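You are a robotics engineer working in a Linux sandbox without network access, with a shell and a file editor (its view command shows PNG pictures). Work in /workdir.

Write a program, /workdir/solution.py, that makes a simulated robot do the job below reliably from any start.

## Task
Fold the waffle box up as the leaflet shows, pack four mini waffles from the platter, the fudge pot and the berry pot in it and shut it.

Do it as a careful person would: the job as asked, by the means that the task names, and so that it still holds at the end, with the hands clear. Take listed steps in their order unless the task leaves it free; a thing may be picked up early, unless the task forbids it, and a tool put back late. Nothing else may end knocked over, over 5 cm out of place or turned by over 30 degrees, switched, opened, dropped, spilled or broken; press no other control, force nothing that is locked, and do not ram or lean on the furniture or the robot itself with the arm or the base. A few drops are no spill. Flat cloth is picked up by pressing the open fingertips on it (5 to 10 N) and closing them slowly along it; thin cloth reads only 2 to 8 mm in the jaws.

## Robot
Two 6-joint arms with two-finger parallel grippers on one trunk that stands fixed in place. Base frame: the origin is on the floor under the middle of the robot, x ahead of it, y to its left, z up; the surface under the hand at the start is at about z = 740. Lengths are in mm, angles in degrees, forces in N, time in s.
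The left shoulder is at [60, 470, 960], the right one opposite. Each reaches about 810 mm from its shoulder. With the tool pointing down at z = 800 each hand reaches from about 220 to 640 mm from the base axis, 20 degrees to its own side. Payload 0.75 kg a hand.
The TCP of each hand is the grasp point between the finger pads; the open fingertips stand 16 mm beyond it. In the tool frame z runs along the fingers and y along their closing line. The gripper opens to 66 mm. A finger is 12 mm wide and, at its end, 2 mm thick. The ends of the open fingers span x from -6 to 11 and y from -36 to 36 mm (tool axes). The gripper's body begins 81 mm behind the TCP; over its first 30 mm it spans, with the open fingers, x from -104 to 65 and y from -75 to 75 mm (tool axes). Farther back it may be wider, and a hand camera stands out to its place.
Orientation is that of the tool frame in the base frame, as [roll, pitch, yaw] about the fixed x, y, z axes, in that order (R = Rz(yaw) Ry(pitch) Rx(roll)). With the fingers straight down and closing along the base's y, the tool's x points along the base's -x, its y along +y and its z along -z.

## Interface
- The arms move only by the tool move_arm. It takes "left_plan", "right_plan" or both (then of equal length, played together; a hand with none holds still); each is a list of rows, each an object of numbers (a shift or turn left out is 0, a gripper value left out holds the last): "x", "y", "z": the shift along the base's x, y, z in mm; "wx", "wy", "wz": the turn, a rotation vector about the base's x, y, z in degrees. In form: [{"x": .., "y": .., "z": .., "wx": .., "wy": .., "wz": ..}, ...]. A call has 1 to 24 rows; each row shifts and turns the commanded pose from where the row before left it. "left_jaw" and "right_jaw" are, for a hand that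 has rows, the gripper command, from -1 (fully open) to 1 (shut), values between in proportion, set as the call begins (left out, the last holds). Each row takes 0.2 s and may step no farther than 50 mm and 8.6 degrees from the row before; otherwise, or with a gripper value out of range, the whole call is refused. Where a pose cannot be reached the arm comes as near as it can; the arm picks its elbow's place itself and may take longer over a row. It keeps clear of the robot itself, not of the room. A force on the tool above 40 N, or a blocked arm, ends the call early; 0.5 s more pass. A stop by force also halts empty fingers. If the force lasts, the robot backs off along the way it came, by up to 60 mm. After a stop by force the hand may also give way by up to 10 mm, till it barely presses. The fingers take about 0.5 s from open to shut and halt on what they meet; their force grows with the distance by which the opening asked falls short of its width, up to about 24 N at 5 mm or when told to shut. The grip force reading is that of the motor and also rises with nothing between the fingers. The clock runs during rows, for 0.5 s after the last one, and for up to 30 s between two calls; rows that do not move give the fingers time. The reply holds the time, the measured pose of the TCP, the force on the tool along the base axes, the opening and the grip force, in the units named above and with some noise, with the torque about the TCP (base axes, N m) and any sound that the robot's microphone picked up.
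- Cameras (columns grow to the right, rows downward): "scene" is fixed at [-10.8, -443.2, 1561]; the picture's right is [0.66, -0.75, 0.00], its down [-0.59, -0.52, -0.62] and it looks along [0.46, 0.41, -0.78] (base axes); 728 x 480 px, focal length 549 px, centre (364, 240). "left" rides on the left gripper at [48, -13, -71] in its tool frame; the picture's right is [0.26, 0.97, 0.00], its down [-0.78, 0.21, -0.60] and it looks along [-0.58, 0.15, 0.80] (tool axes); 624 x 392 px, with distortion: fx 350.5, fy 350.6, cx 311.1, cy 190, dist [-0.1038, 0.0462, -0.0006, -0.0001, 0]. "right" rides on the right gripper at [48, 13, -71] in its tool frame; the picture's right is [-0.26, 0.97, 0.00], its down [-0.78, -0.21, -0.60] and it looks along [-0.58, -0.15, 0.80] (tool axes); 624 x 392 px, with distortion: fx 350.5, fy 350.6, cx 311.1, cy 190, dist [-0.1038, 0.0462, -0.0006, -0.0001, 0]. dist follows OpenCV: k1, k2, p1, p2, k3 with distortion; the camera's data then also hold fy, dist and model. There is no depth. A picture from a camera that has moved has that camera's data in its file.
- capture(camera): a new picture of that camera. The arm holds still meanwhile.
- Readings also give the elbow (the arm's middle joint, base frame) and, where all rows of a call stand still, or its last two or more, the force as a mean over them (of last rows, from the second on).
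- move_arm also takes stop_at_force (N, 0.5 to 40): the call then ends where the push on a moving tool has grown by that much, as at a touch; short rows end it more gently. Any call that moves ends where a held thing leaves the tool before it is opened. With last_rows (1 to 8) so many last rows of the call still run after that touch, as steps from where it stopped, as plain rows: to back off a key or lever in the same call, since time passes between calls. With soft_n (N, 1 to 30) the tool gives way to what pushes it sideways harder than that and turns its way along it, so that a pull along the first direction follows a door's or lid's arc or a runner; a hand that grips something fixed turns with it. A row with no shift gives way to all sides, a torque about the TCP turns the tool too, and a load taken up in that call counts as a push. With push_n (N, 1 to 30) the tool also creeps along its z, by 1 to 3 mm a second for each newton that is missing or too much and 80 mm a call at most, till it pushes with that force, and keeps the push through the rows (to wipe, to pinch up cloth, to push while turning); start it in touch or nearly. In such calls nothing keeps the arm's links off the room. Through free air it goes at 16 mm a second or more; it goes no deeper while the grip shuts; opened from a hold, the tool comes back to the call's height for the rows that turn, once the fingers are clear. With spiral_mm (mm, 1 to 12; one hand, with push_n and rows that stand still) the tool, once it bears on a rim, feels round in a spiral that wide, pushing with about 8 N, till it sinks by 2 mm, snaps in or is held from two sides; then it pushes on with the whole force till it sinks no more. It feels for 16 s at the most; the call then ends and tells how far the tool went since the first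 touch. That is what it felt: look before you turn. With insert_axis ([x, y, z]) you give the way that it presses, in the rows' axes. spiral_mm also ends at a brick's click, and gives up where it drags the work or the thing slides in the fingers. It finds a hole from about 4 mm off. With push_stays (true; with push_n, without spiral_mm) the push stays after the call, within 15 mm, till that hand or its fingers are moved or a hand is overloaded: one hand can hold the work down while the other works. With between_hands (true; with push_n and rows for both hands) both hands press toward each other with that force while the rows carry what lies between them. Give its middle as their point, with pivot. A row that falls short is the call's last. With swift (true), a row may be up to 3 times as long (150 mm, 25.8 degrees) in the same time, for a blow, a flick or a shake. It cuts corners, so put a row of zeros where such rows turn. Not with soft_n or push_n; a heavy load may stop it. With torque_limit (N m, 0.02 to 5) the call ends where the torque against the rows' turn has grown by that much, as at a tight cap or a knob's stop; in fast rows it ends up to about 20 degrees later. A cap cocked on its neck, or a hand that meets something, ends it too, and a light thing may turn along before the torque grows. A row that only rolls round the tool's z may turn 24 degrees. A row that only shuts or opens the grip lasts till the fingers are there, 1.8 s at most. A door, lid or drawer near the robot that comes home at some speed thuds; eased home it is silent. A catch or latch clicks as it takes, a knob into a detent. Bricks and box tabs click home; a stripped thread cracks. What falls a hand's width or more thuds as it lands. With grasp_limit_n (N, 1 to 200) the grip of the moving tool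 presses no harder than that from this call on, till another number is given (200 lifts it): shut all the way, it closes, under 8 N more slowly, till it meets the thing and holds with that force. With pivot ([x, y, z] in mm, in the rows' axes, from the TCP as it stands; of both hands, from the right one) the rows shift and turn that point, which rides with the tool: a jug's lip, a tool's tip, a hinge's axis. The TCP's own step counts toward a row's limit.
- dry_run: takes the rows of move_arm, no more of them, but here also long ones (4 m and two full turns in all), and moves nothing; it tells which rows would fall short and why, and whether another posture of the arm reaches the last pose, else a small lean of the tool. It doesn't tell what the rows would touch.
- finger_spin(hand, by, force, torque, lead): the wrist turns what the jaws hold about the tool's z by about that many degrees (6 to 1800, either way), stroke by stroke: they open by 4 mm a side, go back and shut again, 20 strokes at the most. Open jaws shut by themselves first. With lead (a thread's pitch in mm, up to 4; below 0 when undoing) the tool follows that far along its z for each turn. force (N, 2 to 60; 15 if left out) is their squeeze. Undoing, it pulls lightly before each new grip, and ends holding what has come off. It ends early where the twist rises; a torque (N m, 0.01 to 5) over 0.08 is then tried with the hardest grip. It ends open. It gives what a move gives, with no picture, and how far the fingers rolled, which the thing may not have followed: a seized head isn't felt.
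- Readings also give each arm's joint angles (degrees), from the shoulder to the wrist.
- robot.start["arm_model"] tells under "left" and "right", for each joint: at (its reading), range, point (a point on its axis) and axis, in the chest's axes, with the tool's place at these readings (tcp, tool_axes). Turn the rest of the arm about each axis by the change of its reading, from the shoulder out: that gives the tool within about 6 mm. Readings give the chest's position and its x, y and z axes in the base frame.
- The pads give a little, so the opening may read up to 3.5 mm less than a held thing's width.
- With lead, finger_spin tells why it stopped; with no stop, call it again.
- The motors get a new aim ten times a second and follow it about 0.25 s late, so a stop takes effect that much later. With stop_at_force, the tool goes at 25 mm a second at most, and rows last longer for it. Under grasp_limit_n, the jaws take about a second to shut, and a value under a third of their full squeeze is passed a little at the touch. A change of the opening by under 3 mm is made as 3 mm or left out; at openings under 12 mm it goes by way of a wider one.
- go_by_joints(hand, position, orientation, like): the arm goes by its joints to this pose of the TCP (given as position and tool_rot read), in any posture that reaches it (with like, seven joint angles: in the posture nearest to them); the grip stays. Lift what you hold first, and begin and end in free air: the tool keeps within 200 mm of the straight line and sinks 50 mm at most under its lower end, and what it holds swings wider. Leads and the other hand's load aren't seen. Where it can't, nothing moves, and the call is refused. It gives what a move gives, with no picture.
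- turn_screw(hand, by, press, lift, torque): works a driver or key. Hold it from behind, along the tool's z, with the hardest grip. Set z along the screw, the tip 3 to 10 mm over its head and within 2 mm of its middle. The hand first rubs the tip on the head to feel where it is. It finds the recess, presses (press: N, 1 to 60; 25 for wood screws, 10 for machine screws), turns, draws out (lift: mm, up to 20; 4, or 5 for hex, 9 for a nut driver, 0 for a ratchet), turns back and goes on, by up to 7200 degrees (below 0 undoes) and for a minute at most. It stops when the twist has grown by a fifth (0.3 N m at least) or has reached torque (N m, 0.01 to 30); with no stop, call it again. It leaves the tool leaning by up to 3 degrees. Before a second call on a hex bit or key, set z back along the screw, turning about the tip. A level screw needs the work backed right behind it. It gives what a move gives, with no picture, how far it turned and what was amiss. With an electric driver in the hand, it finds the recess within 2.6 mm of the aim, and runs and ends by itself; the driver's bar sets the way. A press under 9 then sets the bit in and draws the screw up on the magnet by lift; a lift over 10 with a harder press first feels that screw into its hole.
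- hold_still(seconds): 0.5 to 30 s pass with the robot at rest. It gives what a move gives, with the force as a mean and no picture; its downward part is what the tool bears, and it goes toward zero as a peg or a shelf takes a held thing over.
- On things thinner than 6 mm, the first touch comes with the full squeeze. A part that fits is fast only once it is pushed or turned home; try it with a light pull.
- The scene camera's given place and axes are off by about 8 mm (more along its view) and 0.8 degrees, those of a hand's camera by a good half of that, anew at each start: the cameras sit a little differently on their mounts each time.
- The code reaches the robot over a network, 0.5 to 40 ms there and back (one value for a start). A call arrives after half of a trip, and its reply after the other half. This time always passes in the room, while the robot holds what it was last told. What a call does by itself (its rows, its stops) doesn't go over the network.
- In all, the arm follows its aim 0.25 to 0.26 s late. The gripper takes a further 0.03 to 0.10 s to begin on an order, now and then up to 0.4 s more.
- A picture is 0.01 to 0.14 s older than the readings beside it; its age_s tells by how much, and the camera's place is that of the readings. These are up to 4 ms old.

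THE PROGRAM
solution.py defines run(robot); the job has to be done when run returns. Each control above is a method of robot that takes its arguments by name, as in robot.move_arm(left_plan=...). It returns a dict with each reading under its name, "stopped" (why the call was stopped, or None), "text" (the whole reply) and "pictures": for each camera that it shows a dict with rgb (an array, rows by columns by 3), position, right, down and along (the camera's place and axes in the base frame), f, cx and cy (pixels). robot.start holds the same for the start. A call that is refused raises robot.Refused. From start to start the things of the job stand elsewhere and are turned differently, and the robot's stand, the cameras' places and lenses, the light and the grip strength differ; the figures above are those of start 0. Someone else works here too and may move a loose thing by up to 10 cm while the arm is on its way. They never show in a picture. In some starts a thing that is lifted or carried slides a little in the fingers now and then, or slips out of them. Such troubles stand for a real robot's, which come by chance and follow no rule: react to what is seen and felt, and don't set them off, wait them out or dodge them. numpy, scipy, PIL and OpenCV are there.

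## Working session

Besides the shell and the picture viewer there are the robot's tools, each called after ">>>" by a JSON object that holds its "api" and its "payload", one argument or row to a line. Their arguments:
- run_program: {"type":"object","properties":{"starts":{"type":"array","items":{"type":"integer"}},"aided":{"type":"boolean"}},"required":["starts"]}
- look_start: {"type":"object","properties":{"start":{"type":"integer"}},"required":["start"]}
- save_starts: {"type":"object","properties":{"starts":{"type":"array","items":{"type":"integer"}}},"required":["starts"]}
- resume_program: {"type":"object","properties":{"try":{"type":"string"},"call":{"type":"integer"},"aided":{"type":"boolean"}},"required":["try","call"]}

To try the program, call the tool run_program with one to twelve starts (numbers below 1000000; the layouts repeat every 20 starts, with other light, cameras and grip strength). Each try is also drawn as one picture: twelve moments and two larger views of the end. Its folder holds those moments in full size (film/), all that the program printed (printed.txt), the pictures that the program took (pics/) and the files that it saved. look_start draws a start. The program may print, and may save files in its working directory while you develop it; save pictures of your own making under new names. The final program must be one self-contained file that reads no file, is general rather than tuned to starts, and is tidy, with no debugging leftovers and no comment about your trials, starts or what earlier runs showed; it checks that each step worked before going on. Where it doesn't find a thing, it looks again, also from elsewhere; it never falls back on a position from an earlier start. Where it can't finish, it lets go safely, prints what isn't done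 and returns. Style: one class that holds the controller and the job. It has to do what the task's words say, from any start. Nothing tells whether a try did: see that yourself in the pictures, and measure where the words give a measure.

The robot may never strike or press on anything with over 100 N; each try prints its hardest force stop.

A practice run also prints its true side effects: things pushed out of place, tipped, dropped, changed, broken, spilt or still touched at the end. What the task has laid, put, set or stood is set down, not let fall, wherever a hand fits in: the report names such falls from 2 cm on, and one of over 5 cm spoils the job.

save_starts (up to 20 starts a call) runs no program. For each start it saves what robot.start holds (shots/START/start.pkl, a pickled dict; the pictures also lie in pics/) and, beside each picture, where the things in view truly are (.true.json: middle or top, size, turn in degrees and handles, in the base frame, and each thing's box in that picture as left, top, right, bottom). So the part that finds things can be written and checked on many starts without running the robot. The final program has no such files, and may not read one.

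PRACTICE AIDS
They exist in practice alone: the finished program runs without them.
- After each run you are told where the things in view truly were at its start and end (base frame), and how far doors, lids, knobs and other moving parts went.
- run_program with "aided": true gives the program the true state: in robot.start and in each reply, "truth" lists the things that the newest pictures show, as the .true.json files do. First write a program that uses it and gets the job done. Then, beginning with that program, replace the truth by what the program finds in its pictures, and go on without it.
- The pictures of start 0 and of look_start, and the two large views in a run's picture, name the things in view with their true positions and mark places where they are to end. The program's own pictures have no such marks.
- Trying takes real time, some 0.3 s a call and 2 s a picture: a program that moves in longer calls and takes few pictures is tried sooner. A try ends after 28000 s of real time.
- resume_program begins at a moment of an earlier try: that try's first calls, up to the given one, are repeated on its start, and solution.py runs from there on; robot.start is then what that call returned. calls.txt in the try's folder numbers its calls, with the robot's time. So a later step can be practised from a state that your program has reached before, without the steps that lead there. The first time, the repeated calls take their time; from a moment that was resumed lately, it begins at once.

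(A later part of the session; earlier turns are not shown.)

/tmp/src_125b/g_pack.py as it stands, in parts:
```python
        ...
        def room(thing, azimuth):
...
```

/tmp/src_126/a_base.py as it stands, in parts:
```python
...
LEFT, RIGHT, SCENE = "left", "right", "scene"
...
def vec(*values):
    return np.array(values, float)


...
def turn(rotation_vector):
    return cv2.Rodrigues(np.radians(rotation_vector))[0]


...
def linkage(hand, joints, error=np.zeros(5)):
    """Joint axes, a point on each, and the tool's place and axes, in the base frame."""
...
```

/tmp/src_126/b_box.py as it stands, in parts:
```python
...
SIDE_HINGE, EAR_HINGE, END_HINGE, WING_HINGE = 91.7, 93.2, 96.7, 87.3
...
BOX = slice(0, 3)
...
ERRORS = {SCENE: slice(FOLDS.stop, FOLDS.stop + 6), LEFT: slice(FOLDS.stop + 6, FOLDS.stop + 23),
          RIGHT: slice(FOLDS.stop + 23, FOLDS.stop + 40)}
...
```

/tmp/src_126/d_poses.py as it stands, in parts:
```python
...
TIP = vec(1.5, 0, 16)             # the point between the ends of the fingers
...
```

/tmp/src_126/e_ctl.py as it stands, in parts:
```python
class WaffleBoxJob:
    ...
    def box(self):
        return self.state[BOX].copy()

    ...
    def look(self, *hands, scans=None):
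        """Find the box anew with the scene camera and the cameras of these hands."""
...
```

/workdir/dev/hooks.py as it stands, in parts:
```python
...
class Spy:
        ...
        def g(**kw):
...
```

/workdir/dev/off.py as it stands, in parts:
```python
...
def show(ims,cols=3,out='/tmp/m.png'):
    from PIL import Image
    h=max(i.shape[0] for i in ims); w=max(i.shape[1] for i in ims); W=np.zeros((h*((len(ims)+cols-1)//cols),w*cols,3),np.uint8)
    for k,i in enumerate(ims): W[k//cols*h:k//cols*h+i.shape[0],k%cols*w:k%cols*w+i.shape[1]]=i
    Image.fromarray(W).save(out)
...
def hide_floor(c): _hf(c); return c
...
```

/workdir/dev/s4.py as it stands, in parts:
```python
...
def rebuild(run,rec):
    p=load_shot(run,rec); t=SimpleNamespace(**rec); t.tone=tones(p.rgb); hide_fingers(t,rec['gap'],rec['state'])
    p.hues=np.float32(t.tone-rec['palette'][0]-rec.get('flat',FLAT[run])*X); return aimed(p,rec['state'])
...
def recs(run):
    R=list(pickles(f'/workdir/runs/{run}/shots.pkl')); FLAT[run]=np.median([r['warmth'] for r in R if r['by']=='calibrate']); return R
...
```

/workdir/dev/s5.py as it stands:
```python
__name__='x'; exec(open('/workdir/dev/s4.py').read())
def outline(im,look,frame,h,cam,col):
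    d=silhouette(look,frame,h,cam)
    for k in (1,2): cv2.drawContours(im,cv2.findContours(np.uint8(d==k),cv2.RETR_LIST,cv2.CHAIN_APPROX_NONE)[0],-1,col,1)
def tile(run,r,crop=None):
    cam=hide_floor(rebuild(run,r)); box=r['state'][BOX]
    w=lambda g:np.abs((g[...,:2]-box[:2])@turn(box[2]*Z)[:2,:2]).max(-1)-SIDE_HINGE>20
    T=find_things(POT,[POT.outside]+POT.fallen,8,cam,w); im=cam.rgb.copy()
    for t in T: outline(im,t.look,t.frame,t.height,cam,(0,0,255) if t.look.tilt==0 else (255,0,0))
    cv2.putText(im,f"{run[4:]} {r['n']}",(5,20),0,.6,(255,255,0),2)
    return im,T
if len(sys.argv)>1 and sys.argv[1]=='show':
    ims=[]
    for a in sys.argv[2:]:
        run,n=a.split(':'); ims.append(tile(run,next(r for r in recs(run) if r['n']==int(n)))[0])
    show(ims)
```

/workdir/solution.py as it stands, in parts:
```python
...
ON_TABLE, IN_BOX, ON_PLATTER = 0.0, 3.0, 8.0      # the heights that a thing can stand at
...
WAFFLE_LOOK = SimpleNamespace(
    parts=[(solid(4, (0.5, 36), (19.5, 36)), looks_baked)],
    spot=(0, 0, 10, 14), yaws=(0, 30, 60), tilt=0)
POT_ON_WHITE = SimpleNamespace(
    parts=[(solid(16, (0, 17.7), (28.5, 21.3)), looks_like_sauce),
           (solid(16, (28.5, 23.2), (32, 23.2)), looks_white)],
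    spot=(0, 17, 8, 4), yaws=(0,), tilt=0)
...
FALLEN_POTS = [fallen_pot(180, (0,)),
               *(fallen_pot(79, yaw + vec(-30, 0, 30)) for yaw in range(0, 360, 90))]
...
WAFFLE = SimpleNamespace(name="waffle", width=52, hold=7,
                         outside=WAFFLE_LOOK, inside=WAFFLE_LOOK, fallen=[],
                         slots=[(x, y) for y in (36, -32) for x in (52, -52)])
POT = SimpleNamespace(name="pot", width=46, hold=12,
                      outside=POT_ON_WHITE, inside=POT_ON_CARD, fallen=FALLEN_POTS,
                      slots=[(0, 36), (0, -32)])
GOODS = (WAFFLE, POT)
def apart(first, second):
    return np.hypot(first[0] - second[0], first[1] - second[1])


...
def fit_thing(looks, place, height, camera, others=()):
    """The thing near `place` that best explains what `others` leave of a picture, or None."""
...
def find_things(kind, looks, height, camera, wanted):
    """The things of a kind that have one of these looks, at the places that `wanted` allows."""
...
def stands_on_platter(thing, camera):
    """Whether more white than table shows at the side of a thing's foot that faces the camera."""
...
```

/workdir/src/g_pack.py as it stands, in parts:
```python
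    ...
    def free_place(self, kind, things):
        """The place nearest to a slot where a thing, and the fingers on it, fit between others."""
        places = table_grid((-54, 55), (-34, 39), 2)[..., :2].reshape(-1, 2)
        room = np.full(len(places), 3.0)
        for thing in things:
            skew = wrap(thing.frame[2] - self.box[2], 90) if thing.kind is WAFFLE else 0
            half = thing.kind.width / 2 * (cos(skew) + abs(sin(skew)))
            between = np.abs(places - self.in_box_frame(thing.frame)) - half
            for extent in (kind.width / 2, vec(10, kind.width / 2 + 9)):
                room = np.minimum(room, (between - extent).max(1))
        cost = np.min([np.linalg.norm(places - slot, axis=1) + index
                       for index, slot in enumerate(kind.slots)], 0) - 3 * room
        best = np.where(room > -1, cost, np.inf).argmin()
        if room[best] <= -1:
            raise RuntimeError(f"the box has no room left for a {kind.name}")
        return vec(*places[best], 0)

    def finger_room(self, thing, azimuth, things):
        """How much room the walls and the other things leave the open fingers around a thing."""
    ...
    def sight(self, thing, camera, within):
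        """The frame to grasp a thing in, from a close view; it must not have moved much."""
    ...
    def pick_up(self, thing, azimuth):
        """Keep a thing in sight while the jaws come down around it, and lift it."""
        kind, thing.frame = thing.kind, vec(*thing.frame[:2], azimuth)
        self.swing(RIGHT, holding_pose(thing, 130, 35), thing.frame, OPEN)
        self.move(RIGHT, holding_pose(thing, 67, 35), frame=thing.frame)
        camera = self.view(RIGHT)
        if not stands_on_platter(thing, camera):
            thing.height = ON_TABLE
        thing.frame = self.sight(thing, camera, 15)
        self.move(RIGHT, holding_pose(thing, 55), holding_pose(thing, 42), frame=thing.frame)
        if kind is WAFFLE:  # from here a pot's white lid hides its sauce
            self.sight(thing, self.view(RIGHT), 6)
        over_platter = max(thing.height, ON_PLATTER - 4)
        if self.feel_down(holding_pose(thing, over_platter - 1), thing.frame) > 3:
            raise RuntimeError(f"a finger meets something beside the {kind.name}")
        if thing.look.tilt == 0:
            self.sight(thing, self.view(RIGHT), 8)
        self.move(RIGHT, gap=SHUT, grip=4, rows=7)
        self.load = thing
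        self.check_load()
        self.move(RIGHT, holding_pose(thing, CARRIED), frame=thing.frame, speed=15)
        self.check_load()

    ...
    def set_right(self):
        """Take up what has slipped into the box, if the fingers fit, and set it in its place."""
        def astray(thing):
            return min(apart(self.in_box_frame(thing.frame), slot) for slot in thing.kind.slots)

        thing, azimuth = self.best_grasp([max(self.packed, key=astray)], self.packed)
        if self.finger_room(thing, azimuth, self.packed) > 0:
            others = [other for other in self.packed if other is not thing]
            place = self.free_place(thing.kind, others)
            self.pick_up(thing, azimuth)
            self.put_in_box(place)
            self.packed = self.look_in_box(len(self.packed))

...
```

```bash
cd /workdir; for r in 143 146; do grep -A70 "STAGED" runs/127_start$r/log.txt | grep -v " look \|felt" | cut -c1-170 | head -64; echo; done
```

```text
  STAGED DROP waffle at [ 52.2 -32.6] slot [ 52. -32.]
ERR pack:1700 staged:2015 put_in_box:1977 put_in_box:1638 lower_load:1621 check_load:1570 the waffle is not in the jaws
    in box w(52 38|1) w(51 -33|1) w(-50 38|1)
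      true m(52 36 13|-0 0) m(-49 37 13|1 0) m(52 -34 13|1 0) m(20 -194 18|-9 0) f(188 -229 24|-2 0) b(172 -311 24|-22 0)
    #677 pick w(-50 38|1) az 4 h 3.0 46.6
    put [-52.  36.]
    in box w(51 -34|1) w(51 37|1) w(-52 37|-0)
      true m(52 36 13|-0 0) m(-50 36 13|-0 0) m(52 -34 13|1 0) m(20 -194 18|-9 0) f(189 -229 24|-2 0) b(172 -311 24|-22 0)
== 16 #706 t1345 pack a waffle
    #710 seek w(18 -191|-19) p(167 -311|-3) p(183 -229|-3)
      true m(52 36 13|-0 0) m(-50 36 13|-0 0) m(20 -194 18|-9 0) f(189 -229 24|-2 0) b(172 -311 24|-22 0)
    #736 pick w(19 -194|-9) az -16 h 8.0 45.6
    put [-52. -32.]
    in box w(51 -34|1) w(51 37|1) w(-54 -32|1) w(-51 36|1)
      true m(52 36 13|-0 0) m(-50 36 13|-0 0) m(52 -34 13|1 0) m(-53 -32 13|-0 0) f(188 -229 24|-2 0) b(172 -311 24|-22 0)
== 17 #765 t1426 pack a pot
    #767 seek p(170 -311|-3) p(186 -229|-3)
      true m(52 -34 13|1 0) m(-53 -32 13|-0 0) f(188 -229 24|-2 0) b(172 -311 24|-22 0)
    #792 pick p(186 -229|7) az 10 h 8.0 40.8
  STAGED: set on table at [ 131.8 -151.9]
ERR pack:1700 staged:2012 staged
    in box w(51 -34|1) w(51 37|1) w(-54 -32|-0) w(-52 37|1)
      true m(52 36 13|-0 0) m(-50 36 13|-0 0) m(52 -34 13|1 0) m(-53 -32 13|-0 0) f(137 -151 16|-5 0) b(171 -319 24|-23 0)
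    #833 seek p(168 -318|-3)
      true m(52 -34 13|1 0) m(-53 -32 13|-0 0) f(137 -151 16|-5 0) b(171 -319 24|-23 0)
    #858 pick p(167 -319|7) az 10 h 8.0 41.8
    put [ 0. 36.]
    in box w(51 -34|1) w(-54 -32|-0) w(-52 37|-0) w(52 37|3) p(1 35|-3)
      true m(52 36 13|-0 0) m(-50 36 13|-0 0) m(52 -34 13|-0 0) m(-53 -32 13|-0 0) f(137 -151 16|-5 0) b(3 35 19|-30 0)
== 18 #888 t1583 pack a pot
    #894 seek p(121 -166|-3)
      true m(52 36 13|-0 0) m(-50 36 13|-0 0) f(137 -151 16|-5 0) b(3 35 19|-30 0)
ERR pack:1699 take:1669 pick_up:1961 pick_up:1604 sight:1964 sight:1592 the pot is no longer where it was
    in box w(51 -34|-0) w(-54 -33|-0) w(-52 37|1) w(51 37|1) p(1 36|-3)
      true m(52 36 13|-0 0) m(-50 36 13|-0 0) m(52 -34 13|-0 0) m(-53 -32 13|-0 0) f(137 -151 16|-5 0) b(3 35 19|-30 0)
    #915 seek p(121 -166|-3)
      true m(52 36 13|-0 0) m(-50 36 13|-0 0) m(52 -34 13|-0 0) m(-53 -32 13|-0 0) f(137 -151 16|-5 0) b(3 35 19|-30 0)
ERR pack:1699 take:1669 pick_up:1961 pick_up:1604 sight:1964 sight:1592 the pot is no longer where it was
    in box w(51 -33|1) w(-54 -32|-0) w(-52 38|1) w(53 38|1) p(1 36|-3)
      true m(52 36 13|-0 0) m(-50 36 13|-0 0) m(52 -34 13|-0 0) m(-53 -32 13|-0 0) f(137 -151 16|-5 0) b(3 35 19|-30 0)
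    #936 seek p(120 -165|-3)
      true m(52 36 13|-0 0) m(-50 36 13|-0 0) m(52 -34 13|-0 0) f(137 -151 16|-5 0) b(3 35 19|-30 0)
ERR pack:1699 take:1669 pick_up:1961 pick_up:1604 sight:1964 sight:1592 the pot is no longer where it was
    in box w(51 -34|1) w(-54 -32|-0) w(-52 37|-0) w(52 37|1) p(1 35|-3)
      true m(52 36 13|-0 0) m(-50 36 13|-0 0) m(52 -34 13|-0 0) m(-53 -32 13|-0 0) f(137 -151 16|-5 0) b(3 35 19|-30 0)
    #957 seek p(128 -150|-3)
      true m(52 36 13|-0 0) m(-50 36 13|-0 0) m(52 -34 13|-0 0) m(-53 -32 13|-0 0) f(137 -151 16|-5 0) b(3 35 19|-30 0)
    #984 pick p(135 -150|-8) az -5 h 0.0 43.2
    put [ -2. -32.]
    in box w(52 -34|1) w(-54 -33|-0) w(-52 37|1) w(53 38|1) p(-3 -33|-3) p(1 35|-3)
      true m(52 36 13|-0 0) m(-50 36 13|-0 0) m(52 -34 13|-0 0) m(-53 -32 13|-0 0) f(-2 -33 19|4 0) b(3 35 19|-30 0)
== 19 #1011 end
  #1012 peek end ([368.0, -28.0], 3.0, 0) N=90 Nfe=90 Nbe=88 flap=61 fw=89 top=90 in=89 bw=37

  STAGED DROP waffle at [ 53.2 -48. ] slot [ 52. -32.]
ERR pack:1700 staged:2015 put_in_box:1977 put_in_box:1638 lower_load:1621 check_load:1570 the waffle is not in the jaws
    in box w(50 37|1) w(49 -47|1) w(-52 38|-0)
      true m(50 35 13|-0 0) m(-51 36 13|-0 0) m(49 -47 13|-0 0) m(72 -322 18|6 0) f(153 -234 24|12 0) b(158 -317 24|-8 0)
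== 16 #626 t1224 pack a waffle
    #628 seek w(72 -320|5) p(155 -315|-3) p(150 -232|-3)
      true m(50 35 13|-0 0) m(-51 36 13|-0 0) m(49 -47 13|-0 0) m(72 -322 18|6 0) f(153 -234 24|12 0) b(158 -317 24|-8 0)
    #654 pick w(71 -319|8) az 8 h 8.0 45.1
    put [-52. -32.]
    in box w(49 -46|0) w(49 38|0) w(-48 -31|0) w(-52 38|0)
      true m(50 36 13|-1 0) m(-52 36 13|-1 0) m(49 -47 13|-1 0) m(-48 -32 13|-1 0) f(152 -232 24|11 0) b(157 -316 24|-9 0)
== 17 #684 t1294 pack a pot
    #686 seek p(155 -313|-4) p(151 -231|-4)
      true m(50 36 13|-1 0) m(-52 36 13|-1 0) m(49 -47 13|-1 0) m(-48 -32 13|-1 0) f(152 -232 24|11 0) b(157 -316 24|-9 0)
    #711 pick p(151 -230|6) az 10 h 8.0 41.4
  STAGED DROP pot at [ 108.1 -154.7] slot [-2. 36.]
ERR pack:1700 staged:2015 put_in_box:1977 put_in_box:1638 lower_load:1621 check_load:1570 the pot is not in the jaws
    in box w(49 -45|0) w(50 38|0) w(-49 -30|0) w(-52 38|0)
      true m(50 36 13|-1 0) m(-52 36 13|-1 0) m(49 -47 13|-1 0) m(-48 -32 13|-1 0) f(108 -135 16|10 0) b(157 -316 24|-9 0)
    #733 seek p(155 -314|-4)
      true m(50 36 13|-1 0) m(-52 36 13|-1 0) m(49 -47 13|-1 0) m(-48 -32 13|-1 0) f(108 -135 16|10 0) b(157 -316 24|-9 0)
    #758 pick p(155 -313|6) az 10 h 8.0 40.7
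    put [ 0. 36.]
    in box w(49 -45|0) w(-48 -31|-1) w(-52 39|0) w(53 38|0) p(4 37|-4)
      true m(50 36 13|-1 0) m(-52 36 13|-1 0) m(49 -47 13|-1 0) m(-48 -32 13|-1 0) f(109 -135 16|10 0) b(4 35 19|-15 0)
== 18 #787 t1424 pack a pot
ERR pack:1698 free_place:1537 the box has no room left for a pot
    in box w(49 -45|0) w(-49 -30|-1) w(-52 38|0) w(53 39|2) p(4 37|-4)
      true m(50 36 13|-1 0) m(-52 36 13|-1 0) m(49 -47 13|-1 0) m(-48 -32 13|-1 0) f(108 -135 16|10 0) b(4 35 19|-15 0)
    #804 seek p(97 -144|-4)
      true m(50 36 13|-1 0) m(-52 36 13|-1 0) m(49 -47 13|-1 0) m(-48 -32 13|-1 0) f(108 -135 16|10 0) b(4 35 19|-15 0)
ERR pack:1699 take:1669 pick_up:1961 pick_up:1604 sight:1964 sight:1592 the pot is no longer where it was
    in box w(48 -45|0) w(-48 -30|0) w(-52 38|0) w(52 38|0) p(4 37|-4)
      true m(50 36 13|-1 0) m(-52 36 13|-1 0) m(49 -47 13|-1 0) m(-48 -32 13|-1 0) f(108 -135 16|10 0) b(4 35 19|-15 0)
    #825 seek p(93 -147|-4)
      true m(50 36 13|-1 0) m(-52 36 13|-1 0) m(49 -47 13|-1 0) m(-48 -32 13|-1 0) f(108 -135 16|10 0) b(4 35 19|-15 0)
ERR pack:1699 take:1669 pick_up:1961 pick_up:1604 sight:1964 sight:1592 the pot is no longer where it was
    in box w(49 -46|0) w(-48 -31|-1) w(-52 38|0) w(53 38|0) p(4 37|-4)
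      true m(50 36 13|-1 0) m(-52 36 13|-1 0) m(49 -47 13|-1 0) m(-48 -32 13|-1 0) f(108 -135 16|10 0) b(4 35 19|-15 0)
ERR pack:1698 free_place:1537 the box has no room left for a pot
    in box w(49 -45|0) w(-49 -30|0) w(-52 38|0) w(52 38|0) p(4 37|-4)
      true m(50 36 13|-1 0) m(-52 36 13|-1 0) m(49 -47 13|-1 0) m(-48 -32 13|-1 0) f(108 -135 16|10 0) b(4 35 19|-15 0)
    #863 seek p(99 -150|-4)
      true m(50 36 13|-1 0) m(-52 36 13|-1 0) m(49 -47 13|-1 0) m(-48 -32 13|-1 0) f(108 -135 16|10 0) b(4 35 19|-15 0)
ERR pack:1699 take:1669 pick_up:1961 pick_up:1604 sight:1964 sight:1592 the pot is no longer where it was
    in box w(49 -46|0) w(-48 -31|0) w(-52 38|0) w(51 37|0) p(4 37|-4)
      true m(50 36 13|-1 0) m(-52 36 13|-1 0) m(49 -47 13|-1 0) m(-48 -32 13|-1 0) f(108 -135 16|10 0) b(4 35 19|-15 0)
    #884 seek p(100 -151|-4)
      true m(50 36 13|-1 0) m(-52 36 13|-1 0) m(49 -47 13|-1 0) m(-48 -32 13|-1 0) f(108 -135 16|10 0) b(4 35 19|-15 0)
ERR pack:1699 take:1669 pick_up:1961 pick_up:1604 sight:1964 sight:1592 the pot is no longer where it was
GAVE UP
  #898 peek end ([370.0, -29.0], 3.0, 0) Nw=90 Fw=90 flap=60 fw=89 top=87 in=93
```

```bash
cd /workdir && for r in 142 143 144 145 146 147 148 149; do echo "$r: $(grep "sight\|ERR" runs/127_start$r/trace.txt | tail -18 | sed 's/ERR.* \([a-z_]*\):[0-9]* pick_up:[0-9]* pick_up:\([0-9]*\).*/E\1\2/; s/ERR.*/E/; s/sight//' | tr '\n' ' ' | sed 's/  */ /g')"; grep "HEARD click" -A1 runs/127_start$r/trace.txt | cut -c1-90 | tail -1; done
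```

```text
142:  #627 [-0.5 0. ] #646 [-0.5 0. ] #683 [ 4. -1.5] #685 [-0.5 -0.5] #704 [-0.5 -1. ] #741 [1. 0.5] #761 [0. 0.] E #786 [0. 0.] #806 [-0.5 0. ] #844 [14.5 15. ] Etake1604 #865 [13.5 15.5] Etake1604 #886 [13. 17.] Etake1604 #907 [ 8.5 -1. ] #929 [-0.5 0. ] 
    #304 roll_inner_wall:1387 r -0.0,-87.8,4.9 -0.0,-97.2,4.9 g 9.4 4 F 1,2,6 lag 0,-1,3
143:  #654 [-2. -0.5] #675 [21. 0.] #713 [ 1. -3.5] #715 [-3. 0.] #734 [ 0. -0.5] #770 [0. 0.] #790 [0. 0.] E #836 [-0.5 -0.5] #856 [0. 0.] #897 [13. 15.5] Etake1604 #918 [13.5 16. ] Etake1604 #939 [14. 15.5] Etake1604 #960 [7. 0.5] #982 [0. 0.] 
    #340 roll_inner_wall:1398 r -31.6,-90.8,54.2 34.4,-90.9,54.1 g 66.0 0 F -2,-4,19 lag -
144:  #632 [-1. 0.] #651 [ 0. -0.5] #686 [ 3. -2.5] #688 [-0.5 0. ] #707 [0. 0.] #740 [ 1. -0.5] #760 [0. 0.] E #785 [-0.5 0. ] #805 [ 0. -0.5] #843 [14.5 18. ] Etake1604 #864 [14. 19.] Etake1604 #885 [15. 18.5] Etake1604 #906 [ 7.5 -0.5] #928 [0.5 0. ] 
    #315 roll_inner_wall:1385 r -0.5,-89.0,13.6 -0.5,-98.2,13.7 g 9.2 5 F -3,-8,7 lag 0,0,
145:  #633 [-1. 0.] #652 [0. 0.] #688 [0.5 0. ] #690 [-1. 0.5] #709 [-0.5 0. ] #746 [0. 0.5] #766 [ 0.5 -0.5] E #813 [0.5 0. ] #833 [0. 0.] #872 [ 9.5 17. ] Etake1604 #895 [10. 17.] Etake1604 #916 [ 9. 16.5] Etake1604 #937 [6. 1.5] #959 [0. 0.] 
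    #311 roll_inner_wall:1385 r 0.7,-87.4,11.6 0.7,-96.5,11.6 g 9.1 4 F -3,-7,6 lag -1,-1,
146:  #631 [-1. 1.] #633 [-1. 0.5] #652 [0.5 0. ] #689 [0.5 1. ] #709 [-0.5 0. ] E #736 [0.5 1. ] #756 [0. 0.] E #807 [ 9.5 12. ] Etake1604 #828 [13.5 16. ] Etake1604 E #866 [ 7. 18.] Etake1604 #887 [ 6. 18.5] Etake1604 
    #318 roll_inner_wall:1385 r -0.3,-87.7,10.3 g 9.0 4 F -1,-1,6 lag 0,-1,-0
147:  #640 [0. 0.5] #659 [-0.5 0. ] #696 [0.5 0. ] #698 [-0.5 0. ] #717 [-0.5 0. ] #753 [0.5 0. ] #773 [-0.5 0. ] E #818 [0. 0.] #838 [-0.5 0.5] #877 [12.5 18. ] Etake1604 #898 [11. 18.] Etake1604 #919 [10. 16.5] Etake1604 #940 [7. 0.] #962 [ 0. -0.5] 
    #319 roll_inner_wall:1387 r -1.3,-88.1,5.1 -1.3,-97.7,5.1 g 9.6 3 F 0,4,6 lag 1,-0,3
148:  #603 [-1. 1.5] #605 [-2. 0.5] #624 [0. 0.] #660 [-1.5 0.5] #662 [-3. 0.5] #681 [-0.5 0.5] #717 [ 1.5 -1. ] #719 [-2.5 0.5] #738 [-0.5 0. ] #774 [-1. 1.] #794 [0. 0.] E #819 [-1. 0.] #839 [-1. 0.] #877 [ 9. 14.] Etake1604 #898 [4. 8.] #918 [ 0. -0.5] 
    #337 roll_inner_wall:1387 r -1.8,-87.1,4.3 -1.8,-96.6,4.2 g 9.5 2 F -0,1,3 lag 2,-1,4
149:  #661 [-2.5 1. ] #680 [0.5 0. ] #715 [0.5 0.5] #717 [-4. 0.5] #736 [0. 0.] #772 [ 0.5 -0.5] #792 [0.5 0. ] E #838 [-0.5 0.5] #858 [1. 0.] #897 [ 9. 15.] Etake1604 #918 [10. 16.] Etake1604 #939 [10.5 13.5] Etake1604 #960 [5.5 0. ] #982 [0.5 0.5] 
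    #335 roll_inner_wall:1385 r 0.1,-88.8,12.0 0.1,-98.0,12.0 g 9.2 4 F -1,-4,6 lag -0,0,-
```

```bash
cd /workdir && for r in 142 144 145 147 148 149; do echo == $r; grep -A12 "STAGED DROP waffle" runs/127_start$r/log.txt | grep -v " look \|felt\|ERR" | cut -c1-110 | head -5; done; echo; grep -A70 "STAGED DROP pot" runs/127_start148/log.txt | grep -v " look " | cut -c1-170 | tail -24; grep -h "let fall\|dropped" runs/126_start131/*.txt | head -3; ls runs/126_start131
```

```text
== 142
  STAGED DROP waffle at [43.2 -2.2] slot [52. 36.]
    in box w(44 1|-0)
      true m(44 0 13|-0 0) m(76 -308 18|-1 0) f(167 -230 24|5 0) b(162 -314 24|-15 0)
    #533 pick w(44 1|-0) az 2 h 3.0 43.0
== 144
  STAGED DROP waffle at [46.2 -4.2] slot [52. 36.]
    in box w(44 0|-0)
      true m(44 -0 13|-1 0) m(7 -277 18|-12 0) m(92 -289 18|-6 0) f(190 -220 24|-0 0) b(178 -303 24|-20 0) m(1
    #538 pick w(44 0|-0) az 3 h 3.0 45.2
== 145
  STAGED DROP waffle at [-50.6   4.7] slot [-52.  36.]
    in box w(52 36|1) w(-50 6|2)
      true m(53 34 13|-0 0) m(-50 5 13|2 0) m(47 -247 18|10 0) f(132 -230 24|21 0) b(149 -312 24|1 0) m(64 -32
    #596 pick w(-50 6|2) az 6 h 3.0 45.8
== 147
  STAGED DROP waffle at [49.1 26.7] slot [52. 36.]
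    in box w(48 27|-0)
      true m(49 25 13|-0 0) m(-27 -330 18|2 0) m(59 -323 18|8 0) m(51 -239 18|3 0) f(138 -232 24|14 0) b(144 -
    #549 pick w(48 27|-0) az 3 h 3.0 44.9
== 148
  STAGED DROP waffle at [48.1 16.8] slot [52. 36.]
    in box w(48 15|0)
      true m(48 14 13|-1 0) m(-7 -291 18|-8 0) m(87 -215 18|-7 0) f(172 -222 24|4 0) b(165 -306 24|-16 0) m(79
    #569 pick w(48 15|0) az 4 h 3.0 46.0
== 149
  STAGED DROP waffle at [41.3  4.4] slot [52. 36.]
    in box w(41 6|1)
      true m(42 5 13|1 0) m(-34 -322 18|-0 0) m(52 -318 18|6 0) f(134 -229 24|12 0) b(138 -314 24|-8 0) m(49 -
    #568 pick w(41 6|1) az 4 h 3.0 45.0

    #816 seek p(167 -303|-4)
      true m(52 33 13|0 0) m(-50 34 13|-1 0) m(51 -34 13|0 0) m(-53 -34 13|0 0) f(101 -143 16|2 0) b(164 -305 24|-16 0)
    #838 felt 0.0 F 1.5 1.7 0.7 1.4 0.6 1.5 2.6 1.7 1.7 1.2 1.1 0.4 1.9 1.5 2.2 1.6 1.8 2.1
    #841 pick p(166 -303|6) az 10 h 8.0 41.4
    #865 felt 0.0 F 1.6 1.5 1.6 0.5 1.0 1.0 2.1 1.1 0.8 1.5 1.5 0.3 0.8 1.0 2.5 1.4 2.1 1.2 0.7 1.9 4.0
    put [  0. -32.]
    in box w(53 35|1) w(-52 -35|0) w(-49 35|0) w(53 -33|2) p(3 -33|-4)
      true m(52 33 13|0 0) m(-50 34 13|-1 0) m(51 -34 13|0 0) m(-53 -34 13|0 0) f(101 -143 16|2 0) b(3 -34 19|-21 0)
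== 18 #870 t1544 pack a pot
    #874 seek p(92 -155|-4)
      true m(52 33 13|0 0) m(-50 34 13|-1 0) m(-53 -34 13|0 0) f(101 -143 16|2 0) b(3 -34 19|-21 0)
ERR pack:1699 take:1669 pick_up:1961 pick_up:1604 sight:1964 sight:1592 the pot is no longer where it was
    in box w(53 35|2) w(-52 -35|0) w(-50 35|0) w(53 -33|0) p(3 -33|-4)
      true m(52 33 13|0 0) m(-50 34 13|-1 0) m(51 -34 13|0 0) m(-53 -34 13|0 0) f(101 -143 16|2 0) b(3 -34 19|-21 0)
    #895 seek p(93 -154|-4)
      true m(52 33 13|0 0) m(-50 34 13|-1 0) m(-53 -34 13|0 0) f(101 -143 16|2 0) b(3 -34 19|-21 0)
    #917 felt 0.0 F 0.9 1.1 1.3 2.3 2.3 1.8 1.6 0.2 1.8 2.0 1.5 0.7 0.8 1.1 1.5 2.5 1.7 1.6
    #920 pick p(98 -146|-39) az 55 h 8.0 42.6
    #941 felt 7.6 F 1.5 -0.4 1.7 0.8 2.0 1.1 1.2 2.4 2.1 1.4 2.0 1.8 2.7 1.5 1.5 2.3 2.4 4.0
    put [ 0. 36.]
    in box w(-52 -35|0) w(63 34|0) w(-50 35|0) w(53 -34|1) p(7 37|-4) p(3 -33|-4)
      true m(62 33 13|0 0) m(-49 33 13|-1 0) m(51 -34 13|0 0) m(-53 -34 13|-1 0) f(14 35 26|-42 37) b(3 -34 19|-21 0)
== 19 #946 end
  #947 peek end ([366.0, -29.0], 3.0, 0) N=91 Nfe=90 Nbe=87 flap=61 fw=89 top=90 in=90 bw=36
cal35.pkl
calls.txt
film
film.png
log.txt
looks.pkl
mark0.pkl
mark1.pkl
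mark10.pkl
mark11.pkl
mark12.pkl
mark13.pkl
mark14.pkl
mark15.pkl
mark16.pkl
mark17.pkl
mark18.pkl
mark2.pkl
mark3.pkl
mark4.pkl
mark5.pkl
mark6.pkl
mark7.pkl
mark8.pkl
mark9.pkl
markn101.pkl
markn121.pkl
markn124.pkl
markn137.pkl
markn149.pkl
markn168.pkl
markn188.pkl
markn192.pkl
markn198.pkl
markn212.pkl
markn215.pkl
markn230.pkl
markn234.pkl
markn250.pkl
markn264.pkl
markn279.pkl
markn324.pkl
markn334.pkl
markn349.pkl
markn353.pkl
markn368.pkl
markn373.pkl
markn38.pkl
markn390.pkl
markn394.pkl
markn406.pkl
markn410.pkl
markn415.pkl
markn431.pkl
markn445.pkl
markn450.pkl
markn457.pkl
markn48.pkl
markn487.pkl
markn51.pkl
markn514.pkl
markn532.pkl
markn535.pkl
markn567.pkl
markn579.pkl
markn582.pkl
markn585.pkl
markn588.pkl
markn618.pkl
markn645.pkl
markn67.pkl
markn675.pkl
markn703.pkl
markn733.pkl
markn759.pkl
markn788.pkl
markn81.pkl
markn816.pkl
markn847.pkl
markn858.pkl
markn863.pkl
markn893.pkl
markn896.pkl
markn928.pkl
markn931.pkl
markn962.pkl
markn965.pkl
markn996.pkl
markn999.pkl
pics
printed.txt
shots.pkl
solution.py
trace.txt
```

```bash
cd /workdir && python3 - <<'E'
p='src/g_pack.py'; s=open(p).read()
a='''        if not stands_on_platter(thing, camera):
            thing.height = ON_TABLE
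        thing.frame = self.sight(thing, camera, 15)
'''
assert a in s
s=s.replace(a,'''        thing.frame = self.sight(thing, camera, 30)
        if not stands_on_platter(thing, camera):
            thing.height = ON_TABLE
            thing.frame = self.sight(thing, camera, 15)
''')
a='''        best = np.where(room > -1, cost, np.inf).argmin()
        if room[best] <= -1:
'''
assert a in s
s=s.replace(a,'''        fits = room > (-3 if kind is POT else -1)  # a pot's lid may overhang the waffles
        if not fits.any():
''').replace("return vec(*places[best], 0)","return vec(*places[np.where(fits, cost, np.inf).argmin()], 0)")
a="        if self.finger_room(thing, azimuth, self.packed) > 0:\n"
assert a in s
s=s.replace(a,"        if astray(thing) > 5 and self.finger_room(thing, azimuth, self.packed) > 0:\n")
open(p,'w').write(s)
E
grep "held(" runs/127_start148/log.txt | tail -2 | cut -c1-150
cat > dev/s15.py <<'E'
# first close sight: footing and error against the truth
__name__='x'; exec(open('/workdir/dev/s4.py').read())
for run in sys.argv[1:]:
    R=recs(run); out=[]; last=None
    for i,r in enumerate(R):
        if r['by']!='pick_up' or R[i-1]['by']!='seek': continue
        s=R[i-1]; box=s['state'][BOX]; cam0=hide_floor(rebuild(run,s)); cam=rebuild(run,r)
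        w=lambda g:(np.abs((g[...,:2]-box[:2])@turn(box[2]*Z)[:2,:2]).max(-1)-SIDE_HINGE>20)&(g[...,1]<box[1]+60)
        T=[t for k in GOODS for t in find_things(k,[k.outside]+k.fallen*(run[:3] in('125','126')),8,cam0,w)]
        if not T: continue
        a=linkage(RIGHT,r['joints']+r['state'][ERRORS[RIGHT]][5:11],r['state'][ERRORS[RIGHT]]); tip=a.tcp+a.tool@TIP
        t=min(T,key=lambda t:apart(t.frame,tip))
        tr=[q for q in r['truth'] if ('pot' in q['name'] or 'mini' in q['name'])]
        m=min(tr,key=lambda q:apart(vec(*q['centre']),t.frame)); b=next((q for q in r['truth']+s['truth'] if q['name']=='waffle box'),None)
        th=m['centre'][2]-740-(10 if t.kind is WAFFLE else 16 if t.look.tilt!=79 else 21)
        f=fit_thing([t.look],t.frame,8,cam)
        if not f: out.append(f"{r['n']}:None"); continue
        d1=apart(f.frame,t.frame); t.frame=f.frame; on=stands_on_platter(t,cam); d2=0
        if not on: f=fit_thing([t.look],t.frame,0,cam); d2=apart(f.frame,t.frame) if f else 99
        if on!=(th>4) or d1>10 or not on: out.append(f"{r['n']}:{'WRONG ' if on!=(th>4) else ''}{m['name'][0]}{t.look.tilt or ''} h{th:.0f} d{d1:.0f},{d2:.0f}")
    print(run,*out,sep='  ',flush=True)
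E
(timeout 550 python3 dev/s15.py $(ls runs | grep "^127_\|^119_") > /tmp/c1.txt 2>&1 &  timeout 550 python3 dev/s15.py $(ls runs | grep "^125_\|^126_") > /tmp/c2.txt 2>&1; wait); cat /tmp/c1.txt /tmp/c2.txt
```

```text
  #843 t1513 look  (368 -28 4) d(1.8 1.3 1.1|0) in=90/94 156:3  held(2 -2 7|0) g41
  #922 t1622 look  (368 -27 4) d(1.9 2.0 1.2|0) in=90/94 145:2  held(10 -2 2|0) g43
119_start102
119_start113
119_start114
119_start119
119_start120
119_start121
119_start124
119_start125
119_start126
119_start127
119_start128
119_start129
127_start142  844:f h0 d15,6  865:f h0 d14,7  886:f h0 d15,6  907:f h0 d4,6
127_start143  897:f h0 d16,6  918:f h0 d17,6  939:f h0 d17,6  960:f h0 d2,5
127_start144  843:f h0 d20,6  864:f h0 d20,6  885:f h0 d20,6  906:f h0 d2,6
127_start145  872:f h0 d16,6  895:f h0 d16,5  916:f h0 d15,6  937:f h0 d2,5
127_start146  807:f h0 d16,4  828:f h0 d23,5  866:f h0 d20,4  887:f h0 d21,4
127_start147  877:f h0 d18,6  898:f h0 d17,6  919:f h0 d16,6  940:f h0 d5,6
127_start148  877:f h0 d11,6  898:f h0 d9,6
127_start149  897:f h0 d15,5  918:f h0 d16,5  939:f h0 d13,6  960:f h0 d4,5
125_start0
125_start1  419:None
125_start11  492:None  792:None
125_start2  613:None  649:None  773:None
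125_start5  437:None  473:None  508:None  580:m h0 d15,13  633:m h0 d5,6  789:None
125_start7  538:None  593:None  648:None  683:None  736:None  790:None  999:None
126_start130  688:m h0 d6,4  846:f180 h0 d8,4  867:f180 h0 d8,4  888:f180 h0 d7,4  948:f180 h0 d8,4  981:f180 h0 d8,4
126_start131
126_start132  738:b h8 d34,0
126_start133
126_start134
126_start135
126_start136  779:m h0 d4,4
126_start137
126_start138
126_start139
126_start140
126_start141  888:b h0 d9,6
```

```bash
cd /workdir && grep -B3 -A3 "#41[0-9] seek\|#4[234][0-9] pick" runs/125_start1/log.txt | cut -c1-170 | head -20;  grep "sight" runs/125_start7/trace.txt | tr '\n' ' ' | sed 's/  */ /g'; echo; cat > /tmp/t.py <<'E'
__name__='x'; exec(open('/workdir/dev/s4.py').read())
ims=[]
for run,n in (('125_start1',419),('125_start7',538),('125_start7',593),('125_start7',648),('125_start5',437),('125_start7',999)):
    R=recs(run); i=next(i for i,r in enumerate(R) if r['n']==n); r=R[i]; cam=rebuild(run,r)
    a=linkage(RIGHT,r['joints']+r['state'][ERRORS[RIGHT]][5:11],r['state'][ERRORS[RIGHT]]); tip=a.tcp+a.tool@TIP
    m=min([q for q in r['truth'] if ('pot' in q['name'] or 'mini' in q['name'])],key=lambda q:apart(vec(*q['centre']),tip))
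    print(run,n,m['name'],m['centre'],m['tilt'],tip.round())
    for h in (8,0):
        f=fit_thing([WAFFLE_LOOK] if 'mini' in m['name'] else [POT_ON_WHITE]+FALLEN_POTS,vec(*m['centre']),h,cam); print('  ',h,f and (f.look.tilt,f.frame))
    ims.append(cam.rgb)
show(ims)
E
python3 /tmp/t.py
```

```text
    before release  held(4 3 2|80) g42
  LAID ([448.0, -259.0, 769.0], -139.0, 80)
== 1 #414 t518
    #416 seek p(-38 -312|116)T79
      true m(88 -544 10|7 0) m(31 -545 10|6 0) m(-31 -544 10|7 0) m(-90 -543 10|7 0) f(-151 -544 16|20 0) b(-30 -312 29|-42 80)
    #438 felt 0.0 F 2.1 1.3 1.6 2.4 2.8 2.3 2.1 0.9 1.2 1.5 1.8 2.0 1.3 2.0 1.1 1.3 2.2 1.3
    #441 pick p(-37 -312|24)T79 az 26 h 8.0 33.2
    #464 felt 0.0 F 1.5 1.8 -0.2 0.9 0.6 1.1 1.2 1.3 1.6 1.3 2.0 1.2 1.8 1.2 1.3 1.9 0.9 0.9 1.3 3.1 4.9
    before release  held(4 -2 13|83) g33
    #469 seek p(-71 -419|-42)T79
 #40 sight [1. 0.] #42 sight [-2.5 -0.5] #61 sight [-1. -0.5] #94 sight [-0.5 0.5] #96 sight [-1.5 0. ] #115 sight [-0.5 0. ] #149 sight [-1.5 0. ] #151 sight [-1. -0.5] #170 sight [-0.5 -0.5] #204 sight [-1. 0.] #206 sight [-2. 0.] #225 sight [-1. 0.] #258 sight [-1.5 0. ] #278 sight [ 0. -0.5] #311 sight [-2. -0.5] #331 sight [1. 0.] #362 sight [1. 1.] #419 sight [ 1. -30.] ERR take:1648 pick_up:1925 pick_up:1587 sight:1976 sight:1928 sight:1575 the pot is no longer where it was #434 sight [ 0.5 -29.5] ERR take:1648 pick_up:1925 pick_up:1587 sight:1976 sight:1928 sight:1575 the pot is no longer where it was #451 sight [-1.5 -1. ] #471 sight [0.5 1. ] #503 sight [ 0. -2.5] #523 sight [-3.5 17.5] ERR take:1651 help_pot_up:1632 pick_up:1925 pick_up:1594 sight:1976 sight:1928 sight:1575 the pot is no longer where it was #538 sight [-7. -5.] #558 sight [2. 6.] #593 sight [-2. -2.] #613 sight [-1. -1.] #648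 sight [ 1. -3.] #668 sight None ERR take:1651 help_pot_up:1636 pick_up:1925 pick_up:1594 sight:1976 sight:1928 sight:1575 the pot is no longer where it was #683 sight [ 1. -1.] #703 sight [ 2. -2.] #736 sight [-0.5 -0.5] #756 sight [0. 0.] #790 sight [ 3. -1.] #810 sight [-2. 1.] #841 sight [-1. 0.5] #861 sight [0. 0.] #892 sight [-1. -0.5] #951 sight [ 0.5 -1. ] #971 sight [-3. 3.] #999 sight [0. 0.] #1019 sight [-0.5 0. ] #1053 sight [ 0.5 -0.5] #1073 sight None ERR take:1651 help_pot_up:1632 pick_up:1925 pick_up:1594 sight:1976 sight:1928 sight:1575 the pot is no longer where it was #1088 sight [0.5 0. ] #1108 sight [-1. -1.] #1134 sight [ 3.5 -2. ] #1154 sight [-3.5 1. ] #1185 sight [-2.5 -0.5] #1205 sight [0. 0.] 
125_start1 419 berry pot [448.0, -259.0, 769.0] 80 [ 414. -274.  821.]
   8 (79, array([ 441., -259.,  114.]))
   0 (79, array([ 447. , -257.5,  111. ]))
125_start7 538 berry pot [347.0, -367.0, 769.0] 80 [ 334. -332.  821.]
   8 (79, array([ 352.5, -367.5,  -50. ]))
   0 (79, array([ 358. , -373.5,  -48. ]))
125_start7 593 berry pot [356.0, -357.0, 768.0] 80 [ 343. -326.  821.]
   8 (79, array([ 361.5, -357.5,  227. ]))
   0 (79, array([ 364., -361.,  225.]))
125_start7 648 berry pot [358.0, -357.0, 768.0] 80 [ 341. -383.  822.]
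   8 (79, array([ 362.5, -359.5,  135. ]))
   0 (79, array([ 367., -357.,  130.]))
125_start5 437 berry pot [460.0, -270.0, 769.0] 80 [ 466. -265.  821.]
   8 (79, array([ 457.5, -271. ,  180. ]))
   0 (79, array([ 462. , -270.5,  181. ]))
125_start7 999 berry pot [338.0, -261.0, 764.0] 180 [ 308. -264.  822.]
   8 (180, array([ 343., -262.,    0.]))
   0 (180, array([ 347., -262.,    0.]))
```

```bash
cd /workdir && grep -A7 "#41[0-9] seek" runs/125_start7/log.txt | cut -c1-170 | head -14; grep -A2 "#44[0-9] seek" runs/125_start7/log.txt | cut -c1-170; grep -B2 -A3 "#73[0-9] seek" runs/126_start132/log.txt | cut -c1-170; cat > /tmp/t.py <<'E'
__name__='x'; exec(open('/workdir/dev/s5.py').read().split("if len(sys.argv)")[0])
ims=[]
for run,n in (('125_start7',416),('125_start7',419),('125_start7',434)):
    R=recs(run); r=min(R,key=lambda r:abs(r['n']-n)); im,T=tile(run,r); ims.append(im); print(r['n'],[(t.look.tilt,t.frame) for t in T],[(q['name'],q['centre'],q['tilt']) for q in r['truth'] if 'pot' in q['name']])
show(ims)
E
python3 /tmp/t.py
```

```text
    #416 seek p(33 -275|-20)
      true m(113 -510 10|-20 0) m(50 -510 10|-20 0) m(-9 -510 10|-20 0) m(-71 -509 10|-20 0) f(-128 -511 16|-12 0) b(-8 -292 29|36 80)
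ERR take:1648 pick_up:1925 pick_up:1587 sight:1976 sight:1928 sight:1575 the pot is no longer where it was
    #431 seek p(34 -275|-20)
      true m(113 -510 10|-20 0) m(50 -510 10|-20 0) m(-9 -510 10|-20 0) m(-71 -509 10|-20 0) f(-128 -511 16|-12 0) b(-8 -292 29|36 80)
ERR take:1648 pick_up:1925 pick_up:1587 sight:1976 sight:1928 sight:1575 the pot is no longer where it was
    #448 seek p(-2 -292|228)T79
      true m(113 -510 10|-20 0) m(50 -510 10|-20 0) m(-9 -510 10|-20 0) m(-71 -509 10|-20 0) f(-128 -511 16|-12 0) b(-8 -292 29|36 80)
    #448 seek p(-2 -292|228)T79
      true m(113 -510 10|-20 0) m(50 -510 10|-20 0) m(-9 -510 10|-20 0) m(-71 -509 10|-20 0) f(-128 -511 16|-12 0) b(-8 -292 29|36 80)
    #470 felt 0.0 F 1.0 1.9 1.3 2.0 1.0 1.1 2.0 2.6 2.1 1.5 1.7 1.5 2.8 1.3 1.9 1.4 1.3 1.1
    in box w(51 -31|2) w(55 37|1) w(-41 -54|-2) w(-52 38|-1)
      true m(55 37 13|1 0) m(-51 38 13|-1 0) m(51 -31 13|1 0) m(-41 -54 13|-2 0) f(-8 -2 24|-8 80) b(116 -310 24|-20 0)
    #735 seek p(116 -309|-3)
      true m(55 37 13|1 0) m(-51 38 13|-1 0) m(-41 -54 13|-2 0) f(-8 -2 24|-8 80) b(116 -310 24|-20 0)
ERR pack:1694 take:1664 pick_up:1956 pick_up:1599 sight:1959 sight:1587 the pot is no longer where it was
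  #750 t1378 look l (373 -29 3) d(-5.0 3.2 0.2|0) 238:9 
416 [(79, array([ 443., -269.,  231.])), (0, array([ 319.5, -485. ,    0. ]))] [('fudge pot', [317.0, -488.0, 756.0], 0), ('berry pot', [437.0, -269.0, 769.0], 80)]
419 [] [('fudge pot', [317.0, -488.0, 756.0], 0), ('berry pot', [437.0, -269.0, 769.0], 80)]
434 [] [('fudge pot', [317.0, -488.0, 756.0], 0), ('berry pot', [437.0, -269.0, 769.0], 80)]
```

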